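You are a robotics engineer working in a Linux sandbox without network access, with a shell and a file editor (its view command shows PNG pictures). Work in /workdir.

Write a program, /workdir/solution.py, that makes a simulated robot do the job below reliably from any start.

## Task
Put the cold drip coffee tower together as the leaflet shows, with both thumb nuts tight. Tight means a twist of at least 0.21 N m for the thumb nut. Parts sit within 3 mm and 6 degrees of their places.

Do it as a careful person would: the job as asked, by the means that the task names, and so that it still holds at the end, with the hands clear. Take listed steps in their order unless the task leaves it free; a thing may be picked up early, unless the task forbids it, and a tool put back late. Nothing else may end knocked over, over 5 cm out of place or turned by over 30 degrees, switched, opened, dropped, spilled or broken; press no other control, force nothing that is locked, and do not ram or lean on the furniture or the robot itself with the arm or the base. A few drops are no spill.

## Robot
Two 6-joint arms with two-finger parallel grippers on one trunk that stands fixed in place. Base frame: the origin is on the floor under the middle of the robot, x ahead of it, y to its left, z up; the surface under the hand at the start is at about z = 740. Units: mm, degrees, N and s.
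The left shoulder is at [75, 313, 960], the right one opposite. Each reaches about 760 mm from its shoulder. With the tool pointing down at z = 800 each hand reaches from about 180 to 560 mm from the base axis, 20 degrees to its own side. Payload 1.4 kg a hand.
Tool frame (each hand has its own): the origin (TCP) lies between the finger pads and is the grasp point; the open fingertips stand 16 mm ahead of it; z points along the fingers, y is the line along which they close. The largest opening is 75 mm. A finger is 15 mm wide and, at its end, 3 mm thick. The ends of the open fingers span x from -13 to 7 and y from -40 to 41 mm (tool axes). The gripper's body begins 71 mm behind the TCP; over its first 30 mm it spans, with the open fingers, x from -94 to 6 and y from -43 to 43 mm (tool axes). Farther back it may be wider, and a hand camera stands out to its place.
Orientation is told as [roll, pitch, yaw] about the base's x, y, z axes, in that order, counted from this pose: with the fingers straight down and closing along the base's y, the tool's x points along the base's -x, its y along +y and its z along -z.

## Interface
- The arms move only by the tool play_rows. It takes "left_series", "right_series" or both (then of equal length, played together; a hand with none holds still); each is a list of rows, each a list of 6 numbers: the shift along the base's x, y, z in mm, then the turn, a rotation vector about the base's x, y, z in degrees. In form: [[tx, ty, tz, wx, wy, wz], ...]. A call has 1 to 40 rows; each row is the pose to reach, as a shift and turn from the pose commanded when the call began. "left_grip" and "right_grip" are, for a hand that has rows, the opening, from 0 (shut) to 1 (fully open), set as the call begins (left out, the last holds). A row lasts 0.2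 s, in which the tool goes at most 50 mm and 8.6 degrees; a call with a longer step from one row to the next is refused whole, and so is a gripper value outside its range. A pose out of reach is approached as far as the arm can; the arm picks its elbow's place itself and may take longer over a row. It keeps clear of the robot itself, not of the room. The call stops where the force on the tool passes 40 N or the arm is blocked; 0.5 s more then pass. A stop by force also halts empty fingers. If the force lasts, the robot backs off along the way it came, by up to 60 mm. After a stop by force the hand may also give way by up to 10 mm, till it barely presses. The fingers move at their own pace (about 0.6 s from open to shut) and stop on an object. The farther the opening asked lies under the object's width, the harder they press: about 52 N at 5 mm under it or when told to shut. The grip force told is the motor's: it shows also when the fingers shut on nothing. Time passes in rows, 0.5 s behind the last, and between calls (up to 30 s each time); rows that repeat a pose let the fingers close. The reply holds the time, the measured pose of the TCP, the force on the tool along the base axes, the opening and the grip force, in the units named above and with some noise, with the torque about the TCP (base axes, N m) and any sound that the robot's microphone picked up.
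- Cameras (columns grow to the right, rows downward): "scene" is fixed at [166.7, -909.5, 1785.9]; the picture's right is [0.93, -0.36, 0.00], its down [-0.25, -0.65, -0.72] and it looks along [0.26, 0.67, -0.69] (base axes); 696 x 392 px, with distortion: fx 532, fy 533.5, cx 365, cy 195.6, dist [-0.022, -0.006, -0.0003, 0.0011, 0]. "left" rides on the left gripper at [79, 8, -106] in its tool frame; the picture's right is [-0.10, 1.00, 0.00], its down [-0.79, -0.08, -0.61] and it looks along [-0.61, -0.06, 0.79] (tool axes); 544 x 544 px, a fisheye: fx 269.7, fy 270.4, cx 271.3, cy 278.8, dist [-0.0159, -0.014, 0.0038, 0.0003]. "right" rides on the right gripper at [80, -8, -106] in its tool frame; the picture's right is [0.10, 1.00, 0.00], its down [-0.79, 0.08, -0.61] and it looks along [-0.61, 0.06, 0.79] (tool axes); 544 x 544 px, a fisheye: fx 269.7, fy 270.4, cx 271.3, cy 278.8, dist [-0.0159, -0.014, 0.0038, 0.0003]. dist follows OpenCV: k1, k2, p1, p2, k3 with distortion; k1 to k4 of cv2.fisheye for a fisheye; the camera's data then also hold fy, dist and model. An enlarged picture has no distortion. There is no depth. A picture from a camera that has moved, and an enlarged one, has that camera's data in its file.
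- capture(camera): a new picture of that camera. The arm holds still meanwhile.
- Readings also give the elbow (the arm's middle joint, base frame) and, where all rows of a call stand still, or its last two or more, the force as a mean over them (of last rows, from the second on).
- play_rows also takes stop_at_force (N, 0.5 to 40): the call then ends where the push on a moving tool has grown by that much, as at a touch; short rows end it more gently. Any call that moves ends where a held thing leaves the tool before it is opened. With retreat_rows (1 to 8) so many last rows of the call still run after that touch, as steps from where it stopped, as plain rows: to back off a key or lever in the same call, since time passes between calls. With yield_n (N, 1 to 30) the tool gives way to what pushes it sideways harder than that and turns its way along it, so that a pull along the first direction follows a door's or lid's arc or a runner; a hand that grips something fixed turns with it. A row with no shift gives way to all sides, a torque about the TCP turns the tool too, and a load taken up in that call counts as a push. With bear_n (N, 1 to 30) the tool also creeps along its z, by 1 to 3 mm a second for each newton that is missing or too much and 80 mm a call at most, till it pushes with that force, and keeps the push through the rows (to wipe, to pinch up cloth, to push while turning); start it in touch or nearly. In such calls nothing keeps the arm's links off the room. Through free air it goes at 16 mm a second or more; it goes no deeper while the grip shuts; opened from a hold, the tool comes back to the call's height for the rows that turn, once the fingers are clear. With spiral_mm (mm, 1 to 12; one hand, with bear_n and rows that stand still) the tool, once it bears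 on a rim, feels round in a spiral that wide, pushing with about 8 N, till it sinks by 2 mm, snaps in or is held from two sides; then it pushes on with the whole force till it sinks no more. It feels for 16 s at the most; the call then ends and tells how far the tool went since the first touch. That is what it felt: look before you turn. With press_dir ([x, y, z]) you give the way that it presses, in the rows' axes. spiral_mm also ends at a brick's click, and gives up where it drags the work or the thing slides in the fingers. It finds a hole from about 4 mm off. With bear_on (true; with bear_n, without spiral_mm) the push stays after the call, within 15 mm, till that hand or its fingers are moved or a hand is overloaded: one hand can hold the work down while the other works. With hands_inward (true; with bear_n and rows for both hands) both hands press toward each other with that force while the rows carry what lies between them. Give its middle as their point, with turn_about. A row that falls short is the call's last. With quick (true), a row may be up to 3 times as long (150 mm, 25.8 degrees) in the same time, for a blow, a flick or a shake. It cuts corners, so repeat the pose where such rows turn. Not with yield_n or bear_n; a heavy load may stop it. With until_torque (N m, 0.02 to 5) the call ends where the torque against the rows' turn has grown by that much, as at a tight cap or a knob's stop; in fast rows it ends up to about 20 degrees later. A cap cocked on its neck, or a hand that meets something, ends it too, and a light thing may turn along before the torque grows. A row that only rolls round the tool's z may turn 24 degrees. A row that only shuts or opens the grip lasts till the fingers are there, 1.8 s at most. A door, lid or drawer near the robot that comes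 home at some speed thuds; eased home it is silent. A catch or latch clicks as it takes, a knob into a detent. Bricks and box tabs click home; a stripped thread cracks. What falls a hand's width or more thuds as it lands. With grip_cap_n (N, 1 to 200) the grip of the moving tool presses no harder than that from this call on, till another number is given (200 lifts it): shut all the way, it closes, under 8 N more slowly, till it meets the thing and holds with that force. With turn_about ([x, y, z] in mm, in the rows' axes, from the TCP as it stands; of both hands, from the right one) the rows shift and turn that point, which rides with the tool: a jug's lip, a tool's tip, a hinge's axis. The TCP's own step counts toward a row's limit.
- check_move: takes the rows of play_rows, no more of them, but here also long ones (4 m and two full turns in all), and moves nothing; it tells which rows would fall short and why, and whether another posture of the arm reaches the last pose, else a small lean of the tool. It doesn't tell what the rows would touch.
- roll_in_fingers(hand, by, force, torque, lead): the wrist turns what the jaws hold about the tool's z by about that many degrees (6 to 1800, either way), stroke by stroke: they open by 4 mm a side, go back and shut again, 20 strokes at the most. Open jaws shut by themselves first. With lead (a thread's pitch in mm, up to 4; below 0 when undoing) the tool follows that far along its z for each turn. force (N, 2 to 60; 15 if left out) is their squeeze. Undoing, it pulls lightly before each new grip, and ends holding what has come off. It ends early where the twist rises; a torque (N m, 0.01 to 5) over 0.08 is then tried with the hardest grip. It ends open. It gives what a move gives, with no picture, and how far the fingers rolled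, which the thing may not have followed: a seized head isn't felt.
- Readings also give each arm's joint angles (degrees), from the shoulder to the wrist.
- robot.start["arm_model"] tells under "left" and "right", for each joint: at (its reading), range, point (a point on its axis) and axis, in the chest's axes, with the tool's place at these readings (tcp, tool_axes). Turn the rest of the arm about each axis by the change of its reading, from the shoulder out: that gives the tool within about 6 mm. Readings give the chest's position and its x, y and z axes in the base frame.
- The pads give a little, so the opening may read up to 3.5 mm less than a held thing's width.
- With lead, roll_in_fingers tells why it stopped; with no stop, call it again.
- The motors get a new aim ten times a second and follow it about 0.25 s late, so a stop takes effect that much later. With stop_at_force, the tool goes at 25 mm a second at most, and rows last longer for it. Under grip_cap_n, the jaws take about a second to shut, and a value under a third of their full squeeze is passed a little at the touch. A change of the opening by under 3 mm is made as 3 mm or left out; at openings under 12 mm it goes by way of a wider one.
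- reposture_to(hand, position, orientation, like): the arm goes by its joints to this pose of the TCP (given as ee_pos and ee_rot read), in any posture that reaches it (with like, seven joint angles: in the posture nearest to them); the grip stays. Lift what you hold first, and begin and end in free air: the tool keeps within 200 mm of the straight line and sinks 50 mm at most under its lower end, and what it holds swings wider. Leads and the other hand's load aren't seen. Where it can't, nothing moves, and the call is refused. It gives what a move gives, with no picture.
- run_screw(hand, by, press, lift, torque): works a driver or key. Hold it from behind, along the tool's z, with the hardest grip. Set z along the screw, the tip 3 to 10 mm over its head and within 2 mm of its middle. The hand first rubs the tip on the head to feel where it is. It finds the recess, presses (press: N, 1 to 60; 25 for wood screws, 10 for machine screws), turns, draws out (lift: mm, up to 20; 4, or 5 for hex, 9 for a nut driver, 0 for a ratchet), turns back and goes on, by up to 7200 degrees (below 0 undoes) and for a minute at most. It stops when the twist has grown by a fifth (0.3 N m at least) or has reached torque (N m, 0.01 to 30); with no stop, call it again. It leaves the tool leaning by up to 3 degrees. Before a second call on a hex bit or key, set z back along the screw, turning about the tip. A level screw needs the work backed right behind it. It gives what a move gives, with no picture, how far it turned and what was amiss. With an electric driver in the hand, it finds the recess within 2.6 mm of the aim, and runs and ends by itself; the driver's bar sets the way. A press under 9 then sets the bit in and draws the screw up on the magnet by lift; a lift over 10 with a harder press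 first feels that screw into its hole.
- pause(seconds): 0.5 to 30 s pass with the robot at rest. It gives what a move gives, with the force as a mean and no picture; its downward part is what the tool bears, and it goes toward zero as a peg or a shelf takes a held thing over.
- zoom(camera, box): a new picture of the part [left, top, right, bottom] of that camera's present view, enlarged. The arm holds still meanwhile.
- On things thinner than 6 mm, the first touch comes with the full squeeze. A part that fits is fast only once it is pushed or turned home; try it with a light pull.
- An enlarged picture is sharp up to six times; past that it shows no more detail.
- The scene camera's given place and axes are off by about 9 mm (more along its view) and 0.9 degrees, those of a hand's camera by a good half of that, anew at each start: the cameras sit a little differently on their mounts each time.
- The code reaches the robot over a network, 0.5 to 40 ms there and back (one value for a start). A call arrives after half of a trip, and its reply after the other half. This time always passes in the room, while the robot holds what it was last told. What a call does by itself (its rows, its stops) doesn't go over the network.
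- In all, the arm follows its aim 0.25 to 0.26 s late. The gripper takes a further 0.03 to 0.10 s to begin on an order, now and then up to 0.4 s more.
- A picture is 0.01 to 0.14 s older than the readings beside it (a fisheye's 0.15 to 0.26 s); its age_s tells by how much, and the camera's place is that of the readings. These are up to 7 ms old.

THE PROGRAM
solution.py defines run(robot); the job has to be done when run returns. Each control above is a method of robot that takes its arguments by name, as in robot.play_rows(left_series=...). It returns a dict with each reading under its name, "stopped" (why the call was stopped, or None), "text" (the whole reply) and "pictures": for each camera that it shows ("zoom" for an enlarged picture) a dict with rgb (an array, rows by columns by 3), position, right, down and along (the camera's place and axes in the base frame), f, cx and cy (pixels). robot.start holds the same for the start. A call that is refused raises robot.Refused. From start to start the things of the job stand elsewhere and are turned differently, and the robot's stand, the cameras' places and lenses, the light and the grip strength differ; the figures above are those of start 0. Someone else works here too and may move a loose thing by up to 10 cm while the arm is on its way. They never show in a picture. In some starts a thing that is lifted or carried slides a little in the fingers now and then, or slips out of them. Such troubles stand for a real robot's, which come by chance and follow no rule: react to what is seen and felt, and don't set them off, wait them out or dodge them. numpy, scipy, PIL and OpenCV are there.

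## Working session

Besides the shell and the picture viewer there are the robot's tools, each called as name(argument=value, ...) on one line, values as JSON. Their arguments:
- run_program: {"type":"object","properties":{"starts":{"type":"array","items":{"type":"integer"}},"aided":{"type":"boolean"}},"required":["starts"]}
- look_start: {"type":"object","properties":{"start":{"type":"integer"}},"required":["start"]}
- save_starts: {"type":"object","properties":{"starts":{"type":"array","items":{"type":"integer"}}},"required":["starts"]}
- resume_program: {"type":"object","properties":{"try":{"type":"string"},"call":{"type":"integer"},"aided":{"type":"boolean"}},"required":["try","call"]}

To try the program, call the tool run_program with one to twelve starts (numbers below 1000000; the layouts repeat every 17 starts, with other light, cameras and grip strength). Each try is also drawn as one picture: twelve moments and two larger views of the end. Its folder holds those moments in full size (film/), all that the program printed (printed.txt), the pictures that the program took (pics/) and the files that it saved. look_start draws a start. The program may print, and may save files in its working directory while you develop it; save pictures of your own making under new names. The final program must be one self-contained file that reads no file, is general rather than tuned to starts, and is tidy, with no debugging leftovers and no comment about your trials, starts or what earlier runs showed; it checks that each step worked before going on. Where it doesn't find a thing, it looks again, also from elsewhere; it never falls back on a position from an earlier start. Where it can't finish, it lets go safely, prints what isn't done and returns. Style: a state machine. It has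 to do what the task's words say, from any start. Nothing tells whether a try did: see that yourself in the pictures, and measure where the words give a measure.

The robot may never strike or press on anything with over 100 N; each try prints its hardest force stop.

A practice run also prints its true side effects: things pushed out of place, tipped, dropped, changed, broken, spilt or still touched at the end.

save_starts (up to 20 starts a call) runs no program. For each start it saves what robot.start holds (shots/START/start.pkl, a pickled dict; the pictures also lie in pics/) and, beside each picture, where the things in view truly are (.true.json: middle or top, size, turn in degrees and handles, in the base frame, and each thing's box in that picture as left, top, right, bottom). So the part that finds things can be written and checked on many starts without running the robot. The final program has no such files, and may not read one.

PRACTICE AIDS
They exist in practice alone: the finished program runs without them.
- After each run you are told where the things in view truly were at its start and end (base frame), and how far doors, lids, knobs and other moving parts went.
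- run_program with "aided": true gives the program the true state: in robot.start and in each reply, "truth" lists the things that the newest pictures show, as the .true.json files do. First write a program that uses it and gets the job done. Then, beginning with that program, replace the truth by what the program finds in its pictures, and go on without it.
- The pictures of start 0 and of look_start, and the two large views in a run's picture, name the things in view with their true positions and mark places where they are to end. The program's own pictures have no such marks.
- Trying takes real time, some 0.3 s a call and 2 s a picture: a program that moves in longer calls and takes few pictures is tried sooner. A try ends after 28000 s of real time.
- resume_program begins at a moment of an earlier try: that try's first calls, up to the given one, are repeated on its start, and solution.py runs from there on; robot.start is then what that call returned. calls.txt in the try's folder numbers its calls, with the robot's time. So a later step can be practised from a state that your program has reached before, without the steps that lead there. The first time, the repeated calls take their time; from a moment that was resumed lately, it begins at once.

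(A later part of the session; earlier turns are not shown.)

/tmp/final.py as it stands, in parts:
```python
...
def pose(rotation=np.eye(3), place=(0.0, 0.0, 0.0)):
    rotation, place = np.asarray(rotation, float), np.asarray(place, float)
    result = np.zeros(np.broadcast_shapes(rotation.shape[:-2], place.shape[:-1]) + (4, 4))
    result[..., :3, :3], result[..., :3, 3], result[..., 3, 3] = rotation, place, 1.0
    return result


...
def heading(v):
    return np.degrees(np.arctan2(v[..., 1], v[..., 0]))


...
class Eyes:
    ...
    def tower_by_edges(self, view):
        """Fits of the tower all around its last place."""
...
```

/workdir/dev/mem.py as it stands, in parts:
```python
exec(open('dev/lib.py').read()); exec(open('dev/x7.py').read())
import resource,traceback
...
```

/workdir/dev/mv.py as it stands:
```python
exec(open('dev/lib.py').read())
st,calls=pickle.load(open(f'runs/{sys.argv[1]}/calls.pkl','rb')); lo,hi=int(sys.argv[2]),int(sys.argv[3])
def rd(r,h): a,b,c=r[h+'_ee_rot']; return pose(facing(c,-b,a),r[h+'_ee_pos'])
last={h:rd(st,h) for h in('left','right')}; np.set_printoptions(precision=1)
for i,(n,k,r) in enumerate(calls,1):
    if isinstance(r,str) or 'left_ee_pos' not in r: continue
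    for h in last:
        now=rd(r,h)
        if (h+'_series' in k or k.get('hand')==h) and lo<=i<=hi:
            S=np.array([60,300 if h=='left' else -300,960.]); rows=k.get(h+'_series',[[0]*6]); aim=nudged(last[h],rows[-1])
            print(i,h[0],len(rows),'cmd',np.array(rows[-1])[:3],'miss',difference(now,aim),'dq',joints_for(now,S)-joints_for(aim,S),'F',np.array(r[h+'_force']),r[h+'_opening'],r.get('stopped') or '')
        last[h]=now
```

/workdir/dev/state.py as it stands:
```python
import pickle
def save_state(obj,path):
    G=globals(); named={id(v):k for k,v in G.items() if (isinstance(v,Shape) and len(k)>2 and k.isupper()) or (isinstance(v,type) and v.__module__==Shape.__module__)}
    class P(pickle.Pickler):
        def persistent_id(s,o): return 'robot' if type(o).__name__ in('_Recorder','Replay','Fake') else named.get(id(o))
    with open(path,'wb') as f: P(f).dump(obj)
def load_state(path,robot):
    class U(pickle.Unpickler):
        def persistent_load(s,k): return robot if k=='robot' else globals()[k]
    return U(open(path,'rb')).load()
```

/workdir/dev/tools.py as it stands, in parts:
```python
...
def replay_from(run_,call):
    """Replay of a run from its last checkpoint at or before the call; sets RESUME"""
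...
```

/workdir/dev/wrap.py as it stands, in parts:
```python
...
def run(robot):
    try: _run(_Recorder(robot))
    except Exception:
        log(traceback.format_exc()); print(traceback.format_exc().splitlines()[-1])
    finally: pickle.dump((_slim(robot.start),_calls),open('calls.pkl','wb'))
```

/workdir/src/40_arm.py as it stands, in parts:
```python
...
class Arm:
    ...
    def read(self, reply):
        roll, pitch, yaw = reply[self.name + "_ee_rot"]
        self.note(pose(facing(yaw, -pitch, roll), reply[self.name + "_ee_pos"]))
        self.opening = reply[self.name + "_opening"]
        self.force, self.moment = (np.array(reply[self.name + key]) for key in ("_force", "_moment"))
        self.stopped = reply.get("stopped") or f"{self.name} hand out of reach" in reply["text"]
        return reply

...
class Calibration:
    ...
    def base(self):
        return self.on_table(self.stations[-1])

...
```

View /workdir/dev/m.png

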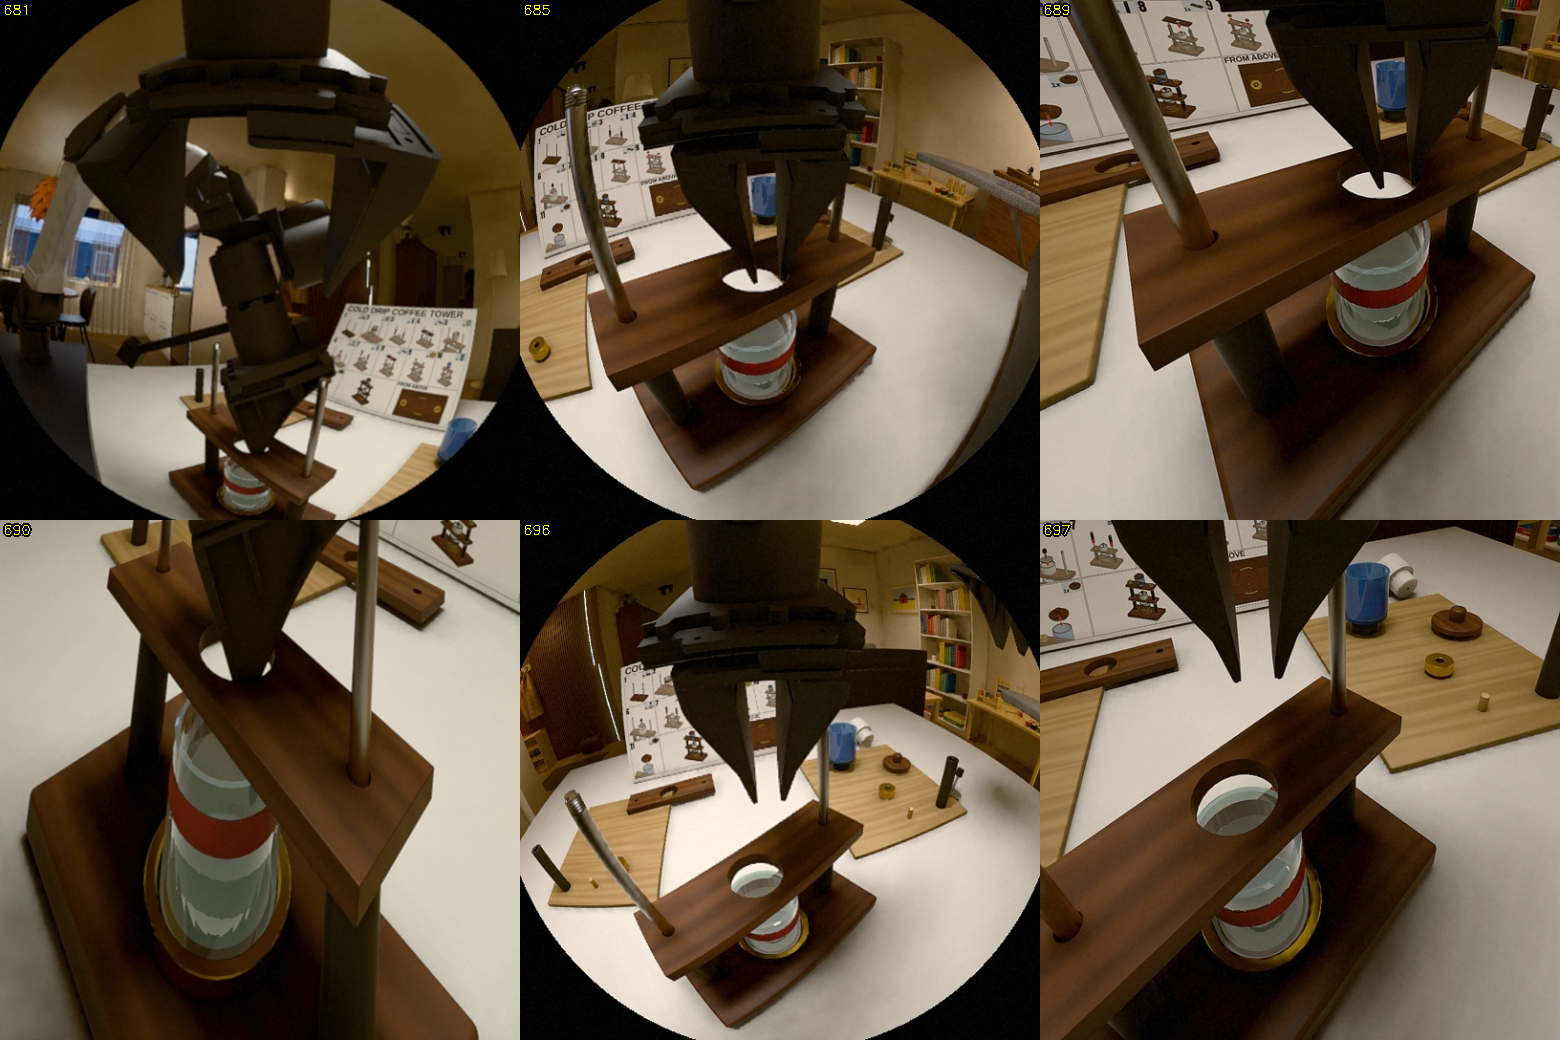

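```bash
cd /workdir && cat src/60_eyes*
```

```text
# ----------------------------------------------------------------------------------------------
# Looking: keeps the room's things and the arms' errors up to date.
# ----------------------------------------------------------------------------------------------

PLAIN_FIT = 0.45  # the quality below which a fit is not believed
TILE = 130


def centred(thing):
    """A held thing's pose in the hand; the flat pads bring a round one's axis into their middle."""
    if not thing.shape.round:
        return thing.in_hand
    axis, grip = thing.in_hand[:3, 2], UP * inverse(thing.in_hand)[2, 3]
    step = np.r_[-apply(thing.in_hand, grip) * EY, turn_vector(turn_onto(axis, axis * [1, 0, 1]))]
    return nudged(thing.in_hand, step, grip)


class Eyes:
    def __init__(self, room):
        self.room, self.base, self.calibration = room, room.base, Calibration(room.arms)
        self.frame = BASE  # the base with the sleeves and shelves that are on it
        self.pushed = 500.0  # how far the base may have been moved since it was last seen

    def others(self, thing):
        """Shapes and poses of all that may stand in front of the thing."""
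        held = [(arm.held, arm.tool @ arm.held.in_hand) for arm in self.room.arms if arm.held]
        standing = [(other, other.pose) for other in self.room.standing()
                    if not (thing is self.base and other.fitted and other.shape in (SLEEVE, SHELF))]
        return [(other.shape, place) for other, place in standing + held if other is not thing]

    def sight_fingers(self, view):
        shape = finger_shape(view.opening)
        for side in (1, -1):
            view.enlarge(apply(view.tool, shape.skin[shape.skin[:, 1] * side > 0]), 16)
        steps = grid(spaced(-9, 9, 1), spaced(-9, 9, 1), spaced(-8, 8, 2)) @ view.camera[:3, :3].T
        places, support = view.match(shape, view.tool, np.hstack([steps, 0 * steps]), 0.7)
        fit = view.fit(shape, places[support.argmax()], (2.5, 1.5, 1, 0.7), view.tool,
                       within(8, 0.3))
        log('fingers', view.arm.name, fit.quality, difference(fit.pose, view.tool))
        if fit.quality > 0.6:
            self.calibration.add(view, shape, fit)
        return fit.quality > 0.6

    @staticmethod
    def view_of_table(arm, points):
        """A view with enlarged tiles wherever it shows some of the points."""
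        view = View(arm)
        pixels = view.pixels(points)
        tiles, counts = np.unique(pixels[view.whole.shows(pixels)] // TILE, axis=0, return_counts=True)
        for tile in tiles[counts > 6]:
            view.enlarge_box(*(tile * TILE - 4), *(tile * TILE + TILE + 4))
        return view

    def search(self, views, near=None):
        """Looks in the views for the boards and the parts whose places are not known."""
        room = self.room
        known = [(thing.shape, thing.pose) for thing in room.standing() if thing.shape is not PEG]
        for view in views:
            view.locate()
        if len(room.boards) < BOARDS:
            search = Search(views, room.floor, known + [(BOARD, board) for board in room.boards])
            room.boards += [place for _, place in search.find(BOARD, BOARDS - len(room.boards))]
            log('boards', *[np.r_[b[:2, 3], heading(b[:3, 0])] for b in room.boards])
        search = Search(views, room.surface, known)
        for shape in dict.fromkeys(PARTS):
            lost = [thing for thing in room.loose(shape) if thing.lost]
            for thing, (merit, place) in zip(lost, search.find(shape, len(lost), near) if lost else []):
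                if shape in (SLEEVE, SHELF) and place[2, 2] < 0:
                    place = nudged(place, np.r_[0, 0, 0, 180 * place[:3, 0]], shape.middle)
                if shape is SLEEVE and thing.pose is None and place[2, 2] > 0.9:
                    room.things.append(Thing(PEG, place))
                thing.pose, thing.lost = room.unsunk(shape, place), False
                log('found', shape.name, merit, thing.middle, thing.tilt, heading(place[:3, 2]))

    @staticmethod
    def base_by_colour(finder):
        """Fits of the bare base, for a view whose direction may be some degrees off."""
        view, leans = finder.view, grid([0], [0], [0], *[spaced(-6, 6, 0.6)] * 2, spaced(-3, 3, 1))
        fits = [view.fit(BASE, guess, (16, 10, 6), guess, within([40, 40, 15], [2.5, 2.5, 10]))
                for seeds in finder.patches(BASE, None)
                for guess in finder.guesses(BASE, seeds, resting_ways(BASE, False))]
        for count in (len(fits), 2):
            ranked = sorted(fits, key=lambda fit: -finder.merit(BASE, fit))
            fits = []
            for place in distinct(BASE, [fit.pose for fit in ranked], 2, count):
                places, support = view.match(BASE, place, leans, 1.0, UP * PLATE)
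                fits += [view.fit(BASE, start, (6, 4, 3, 2))
                         for start in distinct(BASE, places[np.argsort(-support)[:60]], 2.5, 3)]
        return fits

    def tower_by_edges(self, view):
        """Fits of the tower all around its last place."""
        last, guesses, fits = self.base.pose, [], []
        steps = grid(*[spaced(-18, 18, 4)] * 2, [0], [0], [0], spaced(-6, 6, 3))
        for step in grid(*[spaced(-120, 120, 40)] * 2, [0], [0], [0], spaced(-90, 75, 15)):
            if norm(step[:2]) < 130:
                places, support = view.match(self.frame, nudged(last, step), steps, 1.6)
                guesses.append((support.max(), places[support.argmax()]))
        for guess in distinct(BASE, [place for _, place in sorted(guesses, key=first)[::-1]], 10, 8):
            self.room.move_tower(guess)
            view.in_front = self.others(self.base)
            fits.append(view.fit(self.frame, guess, (8, 6, 4, 3, 2), guess, within([9, 9, 4], [1, 1, 4])))
        self.room.move_tower(last)
        return fits

    def search_base(self, view):
        """Looks for the lost base in a view. Tells whether it is there."""
        finder = Finder(view, self.room.floor, [])
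        built = any(thing.fitted for thing in self.room.things)
        best = max(self.tower_by_edges(view) if built else self.base_by_colour(finder),
                   key=lambda fit: finder.merit(BASE, fit), default=None)
        log('search base', view.arm.name, best and finder.merit(BASE, best))
        if best is None or finder.merit(BASE, best) < 0.85 * GOOD_FIT:
            return False
        if built:
            self.room.move_tower(best.pose)
            view.in_front = self.others(self.base)
        self.enlarge_base(view, best.pose)
        fit = view.fit(self.frame, best.pose, (3, 2, 1.2, 1))
        if fit.quality < (PLAIN_FIT if built else GOOD_FIT):
            return False
        self.learn_from_base(view, fit)
        return True

    @staticmethod
    def enlarge_base(view, place):
        view.enlarge(apply(place, BASE.skin[BASE.skin[:, 2] < PLATE + 8]))
        for x in (-ROD_X, ROD_X):
            view.enlarge(apply(place, [[x, 0, ROD_TOP + 6], [x, 0, ROD_TOP - 70]]), 14)

    def lose_base(self):
        self.base.lost, self.pushed = True, 500.0

    def learn_from_base(self, view, fit):
        base, calibration = self.base, self.calibration
        base.pose, base.lost = fit.pose if base.pose is None else base.pose, False
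        fit = fit._replace(pose=nearest_turn(BASE, fit.pose, base.pose))
        if self.pushed:
            calibration.new_station(fit.pose, self.pushed)
        self.pushed = 0.0
        calibration.add(view, BASE, fit)
        self.room.move_tower(calibration.base())
        log('base', view.arm.name, fit.quality, fit.in_sight, calibration.stations[-1],
            difference(view.camera @ calibration.sightings[-1][5], base.pose, UP * ROD_TOP))

    def view_of_tower(self, arm):
        """A view whose place is worked out from the tower that it shows."""
        view, base = View(arm), self.base
        fit = self.refit_near(view, base, 5, 0.5)
        if fit.quality < PLAIN_FIT + 0.08:
            fit = max(fit, self.refit_near(view, base, 13, 1), key=lambda fit: fit.quality)
        log('tower', arm.name, fit.quality, fit.in_sight, difference(fit.pose, base.pose, UP * 200))
        if fit.quality < PLAIN_FIT - 0.03:
            self.lose_base()
            raise Setback("the tower is not where it was")
        if norm(difference(fit.pose, base.pose, BASE.middle)[[0, 1, 5]]) > 6:
            self.pushed = 10.0
        seen = view.to_camera @ fit.pose
        self.learn_from_base(view, fit)
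        weight = trust(BASE, view, fit)
        left = difference(view.camera @ seen, base.pose, BASE.middle)
        step = np.linalg.solve(weight + within(1.2, 0.3), weight @ left)
        view.locate(base.pose @ inverse(nudged(base.pose, step, BASE.middle)))
        return view

    def refit(self, view, thing, expected, known, steps=None, about=None):
        """Fits a thing near where it is expected, starting also from the best of these steps."""
        shape = self.frame if thing is self.base else thing.shape
        view.in_front, starts = self.others(thing), [expected]

        def merit(fit):
            off = difference(nearest_turn(shape, fit.pose, expected), expected, shape.middle)
            return fit.quality - 0.03 * np.log1p(off @ known @ off)

        if steps is not None:
            places, support = view.match(shape, expected, steps, 1.0, about)
            starts += distinct(shape, places[np.argsort(-support)[:80]], 3.5, 5)
            fits = [view.fit(shape, start, (4, 2.5, 1.5), expected, known) for start in starts]
            starts = distinct(shape, [fit.pose for fit in sorted(fits, key=merit)[::-1]], 1, 3)
        if thing is self.base:
            self.enlarge_base(view, starts[0])
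        else:
            view.enlarge(apply(starts[0], shape.skin), 8)
        return max((view.fit(shape, start, (2.5, 1.5, 1, 0.7), expected, known)
                    for start in starts + [expected] * (steps is not None)), key=merit)

    def refit_near(self, view, thing, doubt, lean):
        """Fits a thing that is within about doubt mm and lean degrees of its last known pose."""
        shape, steps = thing.shape, None
        if doubt > 2:
            steps = grid(*[spaced(-doubt, doubt, 1.6)] * 2, spaced(-doubt, doubt, 5), [0], [0],
                         [0] if shape.round else np.linspace(-1, 1, 5) * doubt * 40 / shape.radius)
            steps[:, :3] = steps[:, :3] @ turn_onto(UP, unit(thing.middle - view.eye)).T
        return self.refit(view, thing, thing.pose, within(doubt, [lean, lean, max(lean, doubt / 2)]), steps)

    def measure(self, views, thing, doubt, lean):
        return fused(thing.shape, views, [self.refit_near(view, thing, doubt, lean) for view in views])

    def measure_over(self, views, thing, seat, height):
        """Fits a thing that should be on its seat, but may have stuck up to so high over it."""
        seat = nearest_turn(thing.shape, seat, thing.pose)
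        steps = grid(*[[-1.7, 0, 1.7]] * 2, spaced(-2, height + 4, 2), [0], [0], [0])
        known = within([2.5, 2.5, 6], [3, 3, 2])
        fits = [self.refit(view, thing, seat, known, steps) for view in views]
        log('over', [f.quality for f in fits], [f.in_sight for f in fits],
            *[difference(f.pose, seat)[:5] for f in fits])
        return fused(thing.shape, views, fits)

    def fit_held(self, view, holder, slide, swing):
        """Fits what the hand of the view `holder` holds, which may have slid and swung so far."""
        thing, axes = holder.arm.held, holder.tool[:3, :3]
        aside = 0.4 if view is holder and thing.shape.round else 2.0
        steps = grid(spaced(-slide, slide, 1.7), [0] if aside < 1 else [-1.7, 0, 1.7],
                     spaced(-slide, slide, 1.7), [0], spaced(-swing, swing, max(90 / thing.shape.radius, swing / 12)), [0])
        known = within([slide / 2 + 1, aside, slide / 2 + 1], [aside, swing / 2 + 1, aside], axes)
        return self.refit(view, thing, holder.tool @ centred(thing), known,
                          steps @ np.kron(np.eye(2), axes.T), inverse(thing.in_hand)[:3, 3])

    def measure_held(self, views, settled):
        """Finds how the first view's hand holds its thing. Tells whether that could be seen."""
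        tool, thing = views[0].tool, views[0].arm.held
        fits = []
        for view in views:
            tried = []
            enough = PLAIN_FIT + (0.05 if fits and fits[0].quality > PLAIN_FIT + 0.2 else 0.15)
            for slide, swing in [(1.7, 2), (7, 10), (13, 24)][0 if settled else 1:]:
                if all(fit.quality < enough for fit in tried):
                    tried.append(self.fit_held(view, views[0], slide, swing))
            fits.append(max(tried, key=lambda fit: fit.quality))
        fit, expected = fused(thing.shape, views, fits), tool @ thing.in_hand
        log('held', [f.quality for f in fits], [f.in_sight for f in fits], difference(fit.pose, expected)[:5],
            *[difference(f.pose, fit.pose)[:3] for f in fits], views[0].opening)
        if fit.quality > PLAIN_FIT:
            thing.in_hand = inverse(tool) @ nearest_turn(thing.shape, fit.pose, expected)
        return fit.quality > PLAIN_FIT
```

```bash
cd /workdir && export OMP_NUM_THREADS=1 OPENBLAS_NUM_THREADS=1; python3 dev/mv.py 040_start50 676 702; cat dev/lib.py; cat dev/see.py; ls runs/040_start50/*.pkl | tr '\n' ' ' | sed 's#runs/040_start50/##g'
```

```text
676 l 4 cmd [ 0.2  0.5 -2.1] miss [-0.  -0.2  1.6 -0.   0.1 -0.1] dq [ 0.  -0.1 -0.3  0.4  0.2  0.1] F [-3.9  5.7  2. ] 29.8 
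677 l 4 cmd [-0.9  1.8 -1.4] miss [ 0.7 -1.9  1.2 -0.3 -0.5 -0.1] dq [-0.2 -0.2  0.1 -0.5 -0.1  0. ] F [-3.   3.6  1.8] 29.8 
678 l 4 cmd [-0.6 -1.5  1.1] miss [-0.2  0.9 -0.8  0.7 -0.1  0.1] dq [-0.2  0.3 -0.3  0.5 -0.6 -0.1] F [0.  0.7 1.7] 29.8 
679 l 2 cmd [0. 0. 0.] miss [-0.9 -4.6  0.  -1.5  0.3 -0.8] dq [ 0.  -0.   0.3 -1.1  1.5  0.3] F [ 0.4 -0.5  2.6] 13.0 
680 l 5 cmd [-0.9 -3.5 25.6] miss [ -1.    5.5 -19.8   2.5   0.9   0.5] dq [-0.1  2.4  1.  -0.9 -1.2 -0.1] F [-2.4  2.3 -6.3] 13.0 
693 r 13 cmd [ 133.8 -259.2  -25.6] miss [-0.3  1.  -2.8  0.   0.2 -0. ] dq [ 0.2 -0.   0.6 -0.5  0.1  0.2] F [-3.   0.9 -2.5] 75.0 
695 l 6 cmd [-3.7  3.7 43.7] miss [ 2.   1.7 11.1 -0.7 -0.8  0.3] dq [ 0.3 -1.4 -0.6  0.8 -0.2  0.1] F [ 0.8 -0.2 -0.2] 13.0 
700 l 13 cmd [-15.2  64.4   6. ] miss [-0.3 -1.8  3.  -0.2 -0.5  0.3] dq [-0.3 -0.3 -0.4  0.1 -0.2 -0.6] F [-1.9  1.9 -1.3] 13.0 
701 l 2 cmd [0. 0. 0.] miss [-0.1 -0.2  0.   0.3  0.2 -0.1] dq [-0.1  0.3 -0.4  0.4 -0.1  0. ] F [-1.1 -0.5 -0.3] 75.0 
import glob,pickle,json,sys,time,os
for _f in sorted(glob.glob('/workdir/src/*.py')): exec(compile(open(_f).read(),_f,'exec'))
exec(compile(open('/workdir/dev/tools.py').read(),'tools','exec'))
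# see.py x.py run from to [size]: replays and shows the refits
exec(open('dev/lib.py').read()); exec(open(sys.argv[1]).read())
ONLY=os.environ.get('ONLY'); lo,hi,size=(list(map(int,sys.argv[3:]))+[330])[:3]; rp=replay_from(sys.argv[2],lo); ims=[]; _r=Eyes.refit
def refit(self,view,thing,*a,**k):
    f=_r(self,view,thing,*a,**k); views=[view]
    if lo<=(rp.i+rp.first)<=hi:
        S=self.frame if thing is self.base else thing.shape
        if not ONLY or ONLY in S.name: ims.extend(label(crop(view,S,f.pose,size),f'{(rp.i+rp.first)} {S.name} {f.quality:.2f} {view.arm.name}') for view in views)
    if (rp.i+rp.first)>hi: raise EOFError
    return f
Eyes.refit=refit
try: run(rp)
except Exception as e: print(repr(e))
sheet(ims,1320//size)
calls.pkl state_1014.pkl state_1021.pkl state_1023.pkl state_1050.pkl state_1060.pkl state_1063.pkl state_1084.pkl state_118.pkl state_124.pkl state_125.pkl state_146.pkl state_181.pkl state_216.pkl state_220.pkl state_221.pkl state_242.pkl state_267.pkl state_273.pkl state_274.pkl state_296.pkl state_322.pkl state_345.pkl state_353.pkl state_437.pkl state_447.pkl state_457.pkl state_514.pkl state_524.pkl state_532.pkl state_576.pkl state_586.pkl state_594.pkl state_680.pkl state_690.pkl state_691.pkl state_697.pkl state_698.pkl state_720.pkl state_729.pkl state_730.pkl state_755.pkl state_768.pkl state_769.pkl state_793.pkl state_802.pkl state_813.pkl state_814.pkl state_820.pkl state_823.pkl state_850.pkl state_872.pkl state_945.pkl state_956.pkl state_959.pkl state_980.pkl state_990.pkl state_993.pkl 
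```

```bash
cd /workdir && cat src/50_room*
```

```text
# ----------------------------------------------------------------------------------------------
# What stands where, and ways for the arms that keep clear of it.
# ----------------------------------------------------------------------------------------------

LINK_RADIUS, BETWEEN_ARMS = 42.0, 22.0
STAND_FRONT, STAND_TOP, STAND_BOTTOM = 152.0, 892.0, 825.0
BACK_OF_TABLE = 690.0  # the leaflet stands behind this, leaning back


class Thing:
    def __init__(self, shape, place=None):
        self.shape, self.pose = shape, place
        self.lost, self.fitted = place is None, False
        self.in_hand = self.in_tower = self.grip = None
        self.failed_grips = []

    @property
    def middle(self):
        return apply(self.pose, self.shape.middle)

    @property
    def tilt(self):
        return angle_between(self.pose[:3, 2], UP)


def segment_distance(points, start, end):
    """From each of the points to each of the segments: an array of segments by points."""
    way, length = unit(end - start), norm(end - start)[:, None]
    along = way @ points.T - dot(way, start)[:, None]
    square = dot(points, points) - 2 * start @ points.T + dot(start, start)[:, None]
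    past = along - np.clip(along, 0, length)
    return np.sqrt(np.maximum(square - along ** 2 + past ** 2, 0))


class Room:
    def __init__(self, arms):
        self.arms, self.base, self.boards = arms, Thing(BASE), []
        self.things = [self.base] + [Thing(shape) for shape in PARTS]
        self.random = np.random.default_rng(0)
        arms[0].twin, arms[1].twin = arms[::-1]

    def standing(self, skip=()):
        """The things to keep clear of. The base counts even while its place is in doubt."""
        return [thing for thing in self.things if thing.in_hand is None and thing not in skip
                and thing.pose is not None and (thing is self.base or not thing.lost)]

    def lying_about(self):
        return [thing for thing in self.standing([self.base])
                if not thing.fitted and thing.shape is not PEG]

    def loose(self, shape):
        return [thing for thing in self.things if thing.shape is shape and not thing.fitted]

    def move_tower(self, place):
        self.base.pose = place
        for thing in self.things:
            if thing.fitted:
                thing.pose = place @ thing.in_tower

    @property
    def tower_top(self):
        return max(thing.pose[2, 3] + thing.shape.height for thing in self.things
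                   if thing.fitted or thing is self.base)

    def floor(self, points, margin=3.0):
        """The height of the table or of a board under each point."""
        height = np.full(points.shape[:-1], TABLE)
        for board in self.boards:
            own = (points - board[:3, 3]) @ board[:3, :3]
            on = np.all(np.abs(own[..., :2]) < BOARD.boxes[0][1][:2] + margin, -1)
            height[on] = TABLE + BOARD_THICKNESS
        return height

    def surface(self, points):
        """The height of what a loose thing would rest on at each point."""
        on_base = np.all(np.abs(apply(inverse(self.base.pose), points)[:, :2])
                         < BASE.boxes[0][1][:2], -1)
        return np.where(on_base, TABLE + PLATE, self.floor(points))

    def unsunk(self, shape, place):
        """The place, raised as far as it takes to get the shape out of the table."""
        points = apply(place, shape.skin)
        return raised(place, max((self.floor(points, -5) - points[:, 2]).max(), 0))

    def free_table(self, skip, keep_free=()):
        """For each point of the map, how far the bare table is free around it."""
        free = (self.floor(MAP, 0) == TABLE).reshape(len(MAP_X), len(MAP_Y)).astype(np.uint8)
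        outlines = [apply(thing.pose, thing.shape.skin) for thing in self.standing(skip)]
        for outline in outlines + list(keep_free):
            cells = (outline[:, 1::-1] - [MAP_Y[0], MAP_X[0]]) / MAP_STEP
            cv2.fillConvexPoly(free, cv2.convexHull(cells.round().astype(np.int32)), 0)
        outside, inside = (cv2.distanceTransform(m, cv2.DIST_L2, 3) for m in (free, 1 - free))
        return (outside - inside).ravel() * MAP_STEP

    def tip_height(self, tool, grip):
        """How far the fingertips stay above the table and the boards while they shut."""
        half = max(grip.opening, grip.width) / 2 + 3
        tips = apply(tool, grid([-5, 6], spaced(-half, half, 12), [FINGER_TIP]))
        return (tips[:, 2] - self.floor(tips)).min()


def bones(joints, stand):
    """The ends of the arm's links, and of the motor that stands out in front of the wrist."""
    points, axes = links(joints, stand)
    return [*zip(points, points[1:]), (points[3], points[3] - 70 * axes[..., 0])]


def true_bones(arm, joints):
    return bones(joints + arm.errors[OFFSET], arm.stand + arm.errors[STAND])


def arm_balls(arm, tool):
    """Balls, as rows of centre and radius, that outline an arm with its hand at this pose."""
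    limbs = true_bones(arm, arm.solve(tool)) + [apply(tool, [[-44, 0, -166], [-44, 0, -60]])]
    points = np.vstack([np.linspace(*ends, 9) for ends in limbs])
    corners = apply(tool, hand_corners(arm.opening, arm.held))
    return np.vstack([np.insert(points, 3, LINK_RADIUS, 1), np.insert(corners, 3, 0, 1)])


def hand_corners(opening, load):
    """Points, in the tool's axes, that outline a hand and what it holds."""
    return np.vstack(hand_pieces(round(opening))
                     + ([apply(load.in_hand, load.shape.skin[::3])] if load else []))


def between_arms(arm, tool):
    """How near an arm with its hand at this pose comes to the other one."""
    own, other = arm_balls(arm, tool), arm_balls(arm.twin, arm.twin.tool)
    return (norm(own[:, None, :3] - other[:, :3]) - own[:, 3:] - other[:, 3]).min()


def depth(points):
    """How far back the points are, counted along the table to a wall that leans like the leaflet."""
    return points[..., 0] - 0.65 * (points[..., 2] - TABLE)


def from_stand(points):
    """How far points are from the beam that carries the arms."""
    x, z = points[..., 0], points[..., 2]
    return np.hypot((x - STAND_FRONT).clip(0), np.maximum(z - STAND_TOP, STAND_BOTTOM - z).clip(0))


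class Space:
    """The room as one arm meets it, with its fingers so far open and with what it holds."""

    WEIGHTS = np.array([8, 8, 6, 4, 3, 2.0])

    def __init__(self, room, arm, opening, skip=(), alone=False):
        self.room, self.arm, self.load = room, arm, None if arm.held in skip else arm.held
        self.corners = hand_corners(opening, self.load)
        self.planes, self.firsts = hand_planes(round(opening))
        self.corners = self.corners[self.corners[:, 2] < 0] if skip else self.corners
        self.wall = max([BACK_OF_TABLE] + [depth(thing.middle) + thing.shape.radius + 30
                                           for thing in skip])
        other = arm.twin
        balls = np.vstack([np.r_[other.stand, LINK_RADIUS][None]]
                          + [arm_balls(other, tool) + [0, 0, 0, BETWEEN_ARMS]
                             for tool in ([] if alone else [other.tool, *other.claims])])
        self.points = np.vstack([balls[:, :3]] + [apply(thing.pose, thing.shape.skin)
                                                  for thing in room.standing(skip)])
        self.radii = np.pad(balls[:, 3], (0, len(self.points) - len(balls)))
        self.sparse = np.r_[:len(balls), len(balls):len(self.points):3]

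    def from_body(self, joints):
        """What is left of the distance that the robot keeps between a hand and itself."""
        stand = self.arm.stand
        corners, limbs = apply(tool_pose(joints, stand), self.corners), bones(joints, stand)
        upper_arm = np.linspace(*limbs[0], 6, axis=1)
        return np.min([from_stand(corners).min(1) - 22, corners[..., 0].min(1) - 70,
                       norm(corners[:, :, None] - upper_arm[:, None]).min((1, 2)) - 60]
                      + [from_stand(end) - LINK_RADIUS for _, end in limbs[1:]], 0)

    def gaps(self, joints):
        """For each row of joints, how near arm, hand and load come to anything (40 at most)."""
        tools, points, radii = self.arm.true_pose(joints), self.points, self.radii
        corners = apply(tools, self.corners)
        gaps = (corners[..., 2] - self.room.floor(corners)).min(1).clip(None, 40)
        gaps = np.min([gaps, self.from_body(joints), self.wall - depth(corners).max(1)], 0)
        for start, end in true_bones(self.arm, joints):
            away = segment_distance(points[self.sparse], start, end) - radii[self.sparse] - LINK_RADIUS
            gaps = np.minimum(gaps, away.min(1))
        for i, tool in enumerate(tools):
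            near = norm(points - apply(tool, [-10, 0, -70])) < (235 if self.load else 190) + radii
            if gaps[i] > -5 and near.any():
                own = apply(inverse(tool), points[near])
                away = np.maximum.reduceat(self.planes[:, :3] @ own.T + self.planes[:, 3:],
                                           self.firsts).min(0)
                if self.load:
                    in_load = apply(inverse(self.load.in_hand), own)
                    away = np.minimum(away, self.load.shape.distance(in_load))
                gaps[i] = min(gaps[i], (away - radii[near]).min())
        return gaps

    def length(self, a, b):
        return norm((a - b) * self.WEIGHTS)

    def leg(self, a, b):
        return np.linspace(a, b, int(self.length(a, b) / 12) + 2)[1:]

    def stops_near(self, joints, round_):
        """Places to try on the way: at first up and back from here, later anywhere nearby."""
        random, tool = self.room.random, self.arm.true_pose(joints)
        if round_ == 0:
            stops = self.arm.solve(np.array([raised(drawn_back(tool, back), up) for back, up in
                                             grid([0, 25, 60], [0, 30, 80, 150, 230])[1:]]))
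        else:
            stops = joints + random.normal(0, 1, (12, 6)) * random.uniform(15, 130) / self.WEIGHTS
        return stops[(joint_room(stops) > min(10, joint_room(joints))) & (stops[:, 2] > min(55, joints[2]))]

    def route(self, goal):
        """A dense run of joint readings from the arm's place to the goal, or None."""
        ends = apply(self.arm.true_pose(np.array([self.arm.joints, goal])), self.corners)
        self.wall = max(self.wall, depth(ends).max() + 18)
        for margin, rounds in ((16, 5), (10, 10), (5, 30)):
            path = self.search(goal, margin, rounds)
            if path is not None:
                return path
        return None

    def search(self, goal, margin, rounds):
        """Grows two trees of free legs, one from each end, till a free leg joins them."""
        ends = np.array([self.arm.joints, goal])
        at_ends = self.gaps(ends)

        def clear(rows):
            wanted = np.min([gap - 1.5 + 0.06 * self.length(rows, end)
                             for gap, end in zip(at_ends, ends)], 0)
            return self.gaps(rows) >= np.minimum(wanted, margin)

        def free(a, b):
            return all(clear(self.leg(a, b)[::-step]).all() for step in (12, 4, 1))

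        def shortened(way):
            if len(way) == 1:
                return []
            reach = next(i for i in range(len(way) - 1, 0, -1) if i == 1 or free(way[0], way[i]))
            return [self.leg(way[0], way[reach])] + shortened(way[reach:])

        if free(*ends):
            return self.leg(*ends)
        trees, tried = ([[ends[0]]], [[ends[1]]]), set()
        for round_ in range(rounds):
            for tree in trees:
                way = tree[self.room.random.integers(len(tree))]
                stops = self.stops_near(way[-1], round_)
                tree += [way + [stop] for stop in stops if free(way[-1], stop)]
            wholes = {(i, j): np.array(a + b[::-1]) for i, a in enumerate(trees[0])
                      for j, b in enumerate(trees[1]) if (i, j) not in tried}
            for i, j in sorted(wholes, key=lambda k: self.length(wholes[k][1:], wholes[k][:-1]).sum())[:30]:
                tried.add((i, j))
                if free(trees[0][i][-1], trees[1][j][-1]):
                    return np.vstack(shortened(wholes[i, j]))
        return None
```

```bash
cd /workdir && export OMP_NUM_THREADS=1 OPENBLAS_NUM_THREADS=1; cat dev/tools.py; cat src/30_camera* | head -120
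```

```text
from PIL import Image
import pickle,time,json,os
np.set_printoptions(precision=2,suppress=True,linewidth=200)
def draw(view,pic,items,scale=1,gamma=.8):
    im=cv2.resize((255*(pic.rgb/255.)**gamma).astype(np.uint8),None,fx=scale,fy=scale,interpolation=cv2.INTER_CUBIC)
    for shape,X in items:
        o,_=view.outline(shape,X)
        if len(o.points)==0: continue
        u=(pic.project(apply(view.to_camera,o.points))+.5)*scale-.5
        for p,w in zip(u,o.weight):
            if np.abs(p).max()<5000: cv2.circle(im,(int(p[0]*16),int(p[1]*16)),14,(0,255,0) if w>.6 else (255,0,255),-1,cv2.LINE_AA,4)
    return im
def crop(view,shape,X,size=300,pts=None):
    C=apply(view.to_camera,apply(X,shape.skin if pts is None else pts))
    p=max(view.pictures,key=lambda p:p.shows(p.project(C)).mean()**4*p.focal[0])
    u=p.project(C); u=u[p.shows(u,-60)] if p.shows(u,-60).any() else u; h=(u.max(0)-u.min(0)).max()*.6+3; k=max(1,min(5,int(size/h/2+1))); c=(u.min(0)+u.max(0))/2*k
    return cv2.resize(cv2.getRectSubPix(draw(view,p,[(shape,X)],k),(int(2*h*k),)*2,tuple(c)),(size,size),interpolation=cv2.INTER_AREA)[::-1,::-1].copy()
def label(im,t): cv2.putText(im,t,(3,14),0,.45,(0,0,0),3); cv2.putText(im,t,(3,14),0,.45,(255,255,0),1); return im
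def sheet(ims,cols,path='/workdir/dev/m.png'):
    ims=list(ims)+[ims[0]*0]*(-len(ims)%cols)
    Image.fromarray(np.vstack([np.hstack(ims[i:i+cols]) for i in range(0,len(ims),cols)])).save(path)
class Fake:
    class Refused(Exception): pass
    def __init__(s,start): s.start=start
def reading(hand,M,opening=75):
    e=Rotation.from_matrix(M[:3,:3]@np.diag([-1.,1,-1])).as_euler('xyz',degrees=True)
    return {hand+'_ee_pos':M[:3,3],hand+'_ee_rot':e,hand+'_opening':opening,hand+'_force':[0,0,0]}
class Replay:
    """gives back a recorded try's replies in order"""
    class Refused(Exception): pass
    def __init__(s,run):
        s.dir=f'/workdir/runs/{run}'; st,s.calls=pickle.load(open(s.dir+'/calls.pkl','rb')); s.i=0
        s.files={}
        for f in sorted(os.listdir(s.dir+'/pics'),key=lambda f:(int(f.split('_')[0]),f)):
            if f.endswith('.png'): s.files.setdefault(int(f.split('_')[0]),[]).append(f)
        s.files=dict(zip([0]*bool(st.get('pictures'))+[i+1 for i,c in enumerate(s.calls) if not isinstance(c[2],str) and c[2].get('pictures')],s.files.values()))
        s.start=s.load(st,0)
    def load(s,r,n):
        if r.get('pictures'):
            r=dict(r); r['pictures']={k:{**p,'rgb':np.array(Image.open(s.dir+'/pics/'+[f for f in s.files[n] if n or k in f][0]).convert('RGB'))} for k,p in r['pictures'].items()}
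        return r
    def __getattr__(s,name):
        def call(**kw):
            if s.i>=len(s.calls): raise EOFError
            n,k,r=s.calls[s.i]; s.i+=1
            assert n==name,(s.i,n,name)
            if isinstance(r,str): raise s.Refused(r)
            return s.load(r,s.i)
        return call
def log(*a): pass
NAMES={'dripper base':BASE,'dripper shelf':SHELF,'pillar sleeve':SLEEVE,'thumb nut':NUT,'small carafe':CARAFE,'filter cup':CUP,'dripper tank':TANK,'coffee sieve':SIEVE,'knobbed lid':LID}
def truth_of(layout):
    T={}
    for c in ['scene','left','right']:
        for t in json.load(open(f'/workdir/shots/{layout%17}/pics/000_{c}.true.json'))['things']: T[(t['name'],tuple(t['centre']))]=t
    return list(T.values())
def true_pose(t):
    if 'board' in t['name']: return BOARD,shift(*t['centre'][:2],740)@spin(t['yaw'])
    S=NAMES[t['name']]; return S,shift(t['centre'])@spin(t['yaw'])@shift(0,0,-S.height/2)
def start_view(s,hand):
    st=pickle.load(open(f'/workdir/shots/{s}/start.pkl','rb')); rb=Fake(st); rb.capture=lambda camera:st
    def zoom(**k): raise rb.Refused()
    rb.zoom=zoom
    return View(Arm(rb,hand))
exec(open('/workdir/dev/state.py').read())
def checkpoint(o): pass

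def replay_from(run_,call):
    """Replay of a run from its last checkpoint at or before the call; sets RESUME"""
    global RESUME
    d='/workdir/runs/'+run_; rp=Replay(run_); rp.first=0; RESUME=None
    if os.path.exists(d+'/from.txt'): RESUME=open(d+'/from.txt').read(); rp.first=int(RESUME.split('_')[-1][:-4])
    ns=[n for n in (int(f[6:-4]) for f in os.listdir(d) if f.startswith('state_')) if n<=call]
    if ns: RESUME=f'{d}/state_{max(ns)}.pkl'; rp.i=max(ns)-rp.first
    return rp
# ----------------------------------------------------------------------------------------------
# Cameras, and fitting shapes to the edges in their pictures.
# ----------------------------------------------------------------------------------------------

Fit = namedtuple("Fit", "pose quality in_sight firmness")


def sample(image, pixels):
    """The image's values at an array of pixels."""
    flat = pixels.reshape(len(pixels), -1, 2).astype(np.float32)
    values = cv2.remap(image, flat, None, cv2.INTER_LINEAR, borderMode=cv2.BORDER_REPLICATE)
    return values.reshape(pixels.shape[:-1] + (-1,))


class Picture:
    """One picture and its lens. Points are given in the camera's axes."""

    def __init__(self, data):
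        self.rgb = np.asarray(data["rgb"])
        self.size = np.array(self.rgb.shape[1::-1])
        self.focal = np.array([data["f"], data.get("fy", data["f"])])
        self.centre = np.array([data["cx"], data["cy"]]) - 0.5
        self.fisheye, self.distortion = data.get("model") == "fisheye", data.get("dist")
        u, _, v = np.linalg.svd(np.stack([data["right"], data["down"], data["along"]], 1))
        self.told = pose(u @ v, data["position"])

    def project(self, points):
        k = self.distortion
        if self.fisheye:
            off = np.hypot(points[..., 0], points[..., 1]) + 1e-9
            angle = np.arctan2(off, points[..., 2])
            square = np.minimum(angle * angle, 1.7)
            bent = angle * (1 + square * (k[0] + square * (k[1] + square * (k[2] + square * k[3]))))
            flat = points[..., :2] * (bent / off)[..., None]
        else:
            flat = points[..., :2] / np.maximum(points[..., 2:], 1e-3)
        return flat * self.focal + self.centre

    def shows(self, pixels, margin=2):
        inside = (pixels >= margin) & (pixels <= self.size - 1 - margin)
        inside = inside[..., 0] & inside[..., 1]
        if self.fisheye:
            inside &= norm(pixels - self.centre) < 1.04 * self.focal[0] - margin
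        return inside

    @lru_cache(maxsize=30)
    def blurred(self, blur):
        return cv2.GaussianBlur(self.rgb.astype(np.float32), (0, 0), blur)

    @lru_cache(maxsize=12)
    def slopes(self, blur):
        """The way across the edge at each pixel, as a vector of twice its angle, less shading."""
        level = np.log(self.blurred(0.8 * blur) + 25)
        x, y = (cv2.Sobel(level, cv2.CV_32F, *order) / 8 for order in ((1, 0), (0, 1)))
        doubled = np.stack([(x * x - y * y).sum(2), (2 * x * y).sum(2)], -1)
        strength = (np.sqrt(norm(doubled)) * blur)[..., None]
        strength[~self.shows(np.indices(self.size).T)] = 0
        field = unit(doubled * 1e8) * strength / (strength + 0.025)
        return field - 0.8 * cv2.GaussianBlur(field, (0, 0), 2 * blur)

    def edges_near(self, points, along, outward, reach):
        """For each point, its three strongest edges within reach: how far out, and how strong."""
        pixels = self.project(points)
        tangent = unit(self.project(points + along * 0.1) - pixels)
        normal = tangent[:, ::-1] * [-1, 1]
        scale = dot(self.project(points + outward * 0.1) - pixels, normal) * 10
        span = max(reach * np.median(np.abs(scale)), 2.5)
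        step = max(1.0, span / 14)
        offsets = np.arange(-int(span / step) - 3, int(span / step) + 4) * step
        line = pixels[:, None] + normal[:, None] * offsets[:, None]
        image = self.blurred(0.7 if step < 1.5 else 1.5 if step < 3 else 3.0)
        profile = sum(sample(image, line + tangent[:, None] * aside * step)
                      for aside in (-1.5, 0, 1.5)) / 3
        change = norm(profile[:, 2:] - profile[:, :-2])
        before, here, after = change[:, :-2], change[:, 1:-1], change[:, 2:]
        peak = (here >= before) & (here > after) & self.shows(line[:, 2:-2])
        strength = peak * here / (profile[:, 2:-2].mean(2) + 30)
        finer = (0.5 * (before - after) / np.minimum(before - 2 * here + after, -1e-6))
        places = (offsets[2:-2] + step * finer.clip(-0.5, 0.5)) / scale[:, None]
        best = np.argsort(-strength, 1)[:, :3]
        return (np.take_along_axis(places, best, 1), np.take_along_axis(strength, best, 1),
                1 / np.abs(scale))


class View:
    """What a hand's camera shows from one place: the whole picture and enlarged parts of it."""

    def __init__(self, arm):
        self.arm = arm
        self.whole = Picture(arm.robot.capture(camera=arm.name)["pictures"][arm.name])
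        self.pictures = [self.whole]
        arm.note(self.whole.told @ inverse(arm.mount))
        self.joints, self.slack, self.opening = arm.joints, arm.slack, arm.opening
        self.in_front, self.other_hand = [], (arm.twin.tool, arm.twin.opening)
        self.locate()

    def locate(self, correction=np.eye(4)):
        """Works out where the hand and the camera were, by what is known of the arm now."""
        self.tool = correction @ self.arm.true_pose(self.joints, self.slack)
        self.camera = self.tool @ self.arm.true_mount()
        self.eye, self.to_camera = self.camera[:3, 3], inverse(self.camera)

    def pixels(self, points):
        return self.whole.project(apply(self.to_camera, points))

    def enlarge(self, points, margin=4):
        """Takes an enlarged picture of the points, as far as they are in the field of view."""
        pixels = self.pixels(points)
        pixels = pixels[self.whole.shows(pixels)]
        if len(pixels):
            self.enlarge_box(*(pixels.min(0) - margin), *(pixels.max(0) + margin + 1))

    def enlarge_box(self, *box):
        box = np.clip(box, 0, np.tile(self.whole.size, 2)).astype(int).tolist()
        try:
            reply = self.arm.robot.zoom(camera=self.arm.name, box=box)
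        except self.arm.robot.Refused:
            return
        enlarged = self.pictures[:-1] + [Picture(reply["pictures"]["zoom"])]
        self.pictures = sorted(enlarged, key=lambda picture: -picture.focal[0]) + [self.whole]
```

```bash
cd /workdir && export OMP_NUM_THREADS=1 OPENBLAS_NUM_THREADS=1; cat dev/x7.py dev/state.py dev/wrap.py; cat > /tmp/a.py <<'E'
exec(open('dev/lib.py').read()); exec(open('dev/x7.py').read())
rp=replay_from('040_start50',691); _r=Eyes.refit_near
def rn(self,view,thing,d,l):
    print('before',self.base.pose[:3,3],heading(self.base.pose[:3,0]))
    fits=self.tower_by_edges(view)
    for f in sorted(fits,key=lambda f:-f.quality)[:3]: print(f.quality,f.pose[:3,3],heading(f.pose[:3,0]))
    raise EOFError
Eyes.refit_near=rn
try: run(rp)
except Exception as e: print(repr(e))
E
python3 /tmp/a.py
```

```text
RESUME=None
def run(robot):
    job=load_state(RESUME,robot) if RESUME else Job(robot)
    job.run()
import pickle
def save_state(obj,path):
    G=globals(); named={id(v):k for k,v in G.items() if (isinstance(v,Shape) and len(k)>2 and k.isupper()) or (isinstance(v,type) and v.__module__==Shape.__module__)}
    class P(pickle.Pickler):
        def persistent_id(s,o): return 'robot' if type(o).__name__ in('_Recorder','Replay','Fake') else named.get(id(o))
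    with open(path,'wb') as f: P(f).dump(obj)
def load_state(path,robot):
    class U(pickle.Unpickler):
        def persistent_load(s,k): return robot if k=='robot' else globals()[k]
    return U(open(path,'rb')).load()


# ---- development wrapper: records the replies and a log
import pickle, time, traceback
np.set_printoptions(precision=1, suppress=True, linewidth=200)
_resume=globals().get('RESUME'); _first=int(_resume.split('_')[-1][:-4]) if _resume else 0
if _resume: open('from.txt','w').write(_resume)
_calls=[]; _log=open('log.txt','w'); _now=[0.]
def _f(x): return round(float(x),2) if isinstance(x,(float,np.floating)) else [_f(y) for y in x] if isinstance(x,(list,tuple)) else int(x) if isinstance(x,np.integer) else x
def log(*a):
    print(f'[{_first+len(_calls)} {_now[0]:.0f}s]',*map(_f,a),file=_log,flush=True)
def checkpoint(obj):
    if obj.state.name in ('CHOOSE','RECOVER','TAKE','LINE_UP','CHECK','TIGHTEN_NUT','SEARCH'): save_state(obj,f'state_{_first+len(_calls)}.pkl')
def _slim(r):
    r=dict(r)
    if 'pictures' in r: r['pictures']={k:{a:b for a,b in p.items() if a!='rgb'} for k,p in r['pictures'].items()}
    return r
class _Recorder:
    def __init__(s,r): s._r=r; s.start=r.start; s.Refused=r.Refused
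    def __getattr__(s,name):
        def call(**kw):
            try: r=getattr(s._r,name)(**kw)
            except s._r.Refused as e:
                _calls.append((name,kw,'refused: '+str(e))); log('REFUSED',name,e); raise
            _calls.append((name,kw,_slim(r))); _now[0]=r.get('t',_now[0])
            if r.get('stopped'): log('stopped',name,r['stopped'])
            return r
        return call
_run=run
def run(robot):
    try: _run(_Recorder(robot))
    except Exception:
        log(traceback.format_exc()); print(traceback.format_exc().splitlines()[-1])
    finally: pickle.dump((_slim(robot.start),_calls),open('calls.pkl','wb'))
before [320.59  15.34 740.  ] 96.91773577657995
0.39645027831490676 [312.18  34.72 742.71] 117.43119789424608
0.3308446262741502 [295.97  30.27 737.84] 127.51422291470514
0.31712278248898784 [352.37  80.81 734.76] 119.266090640009
EOFError()
```

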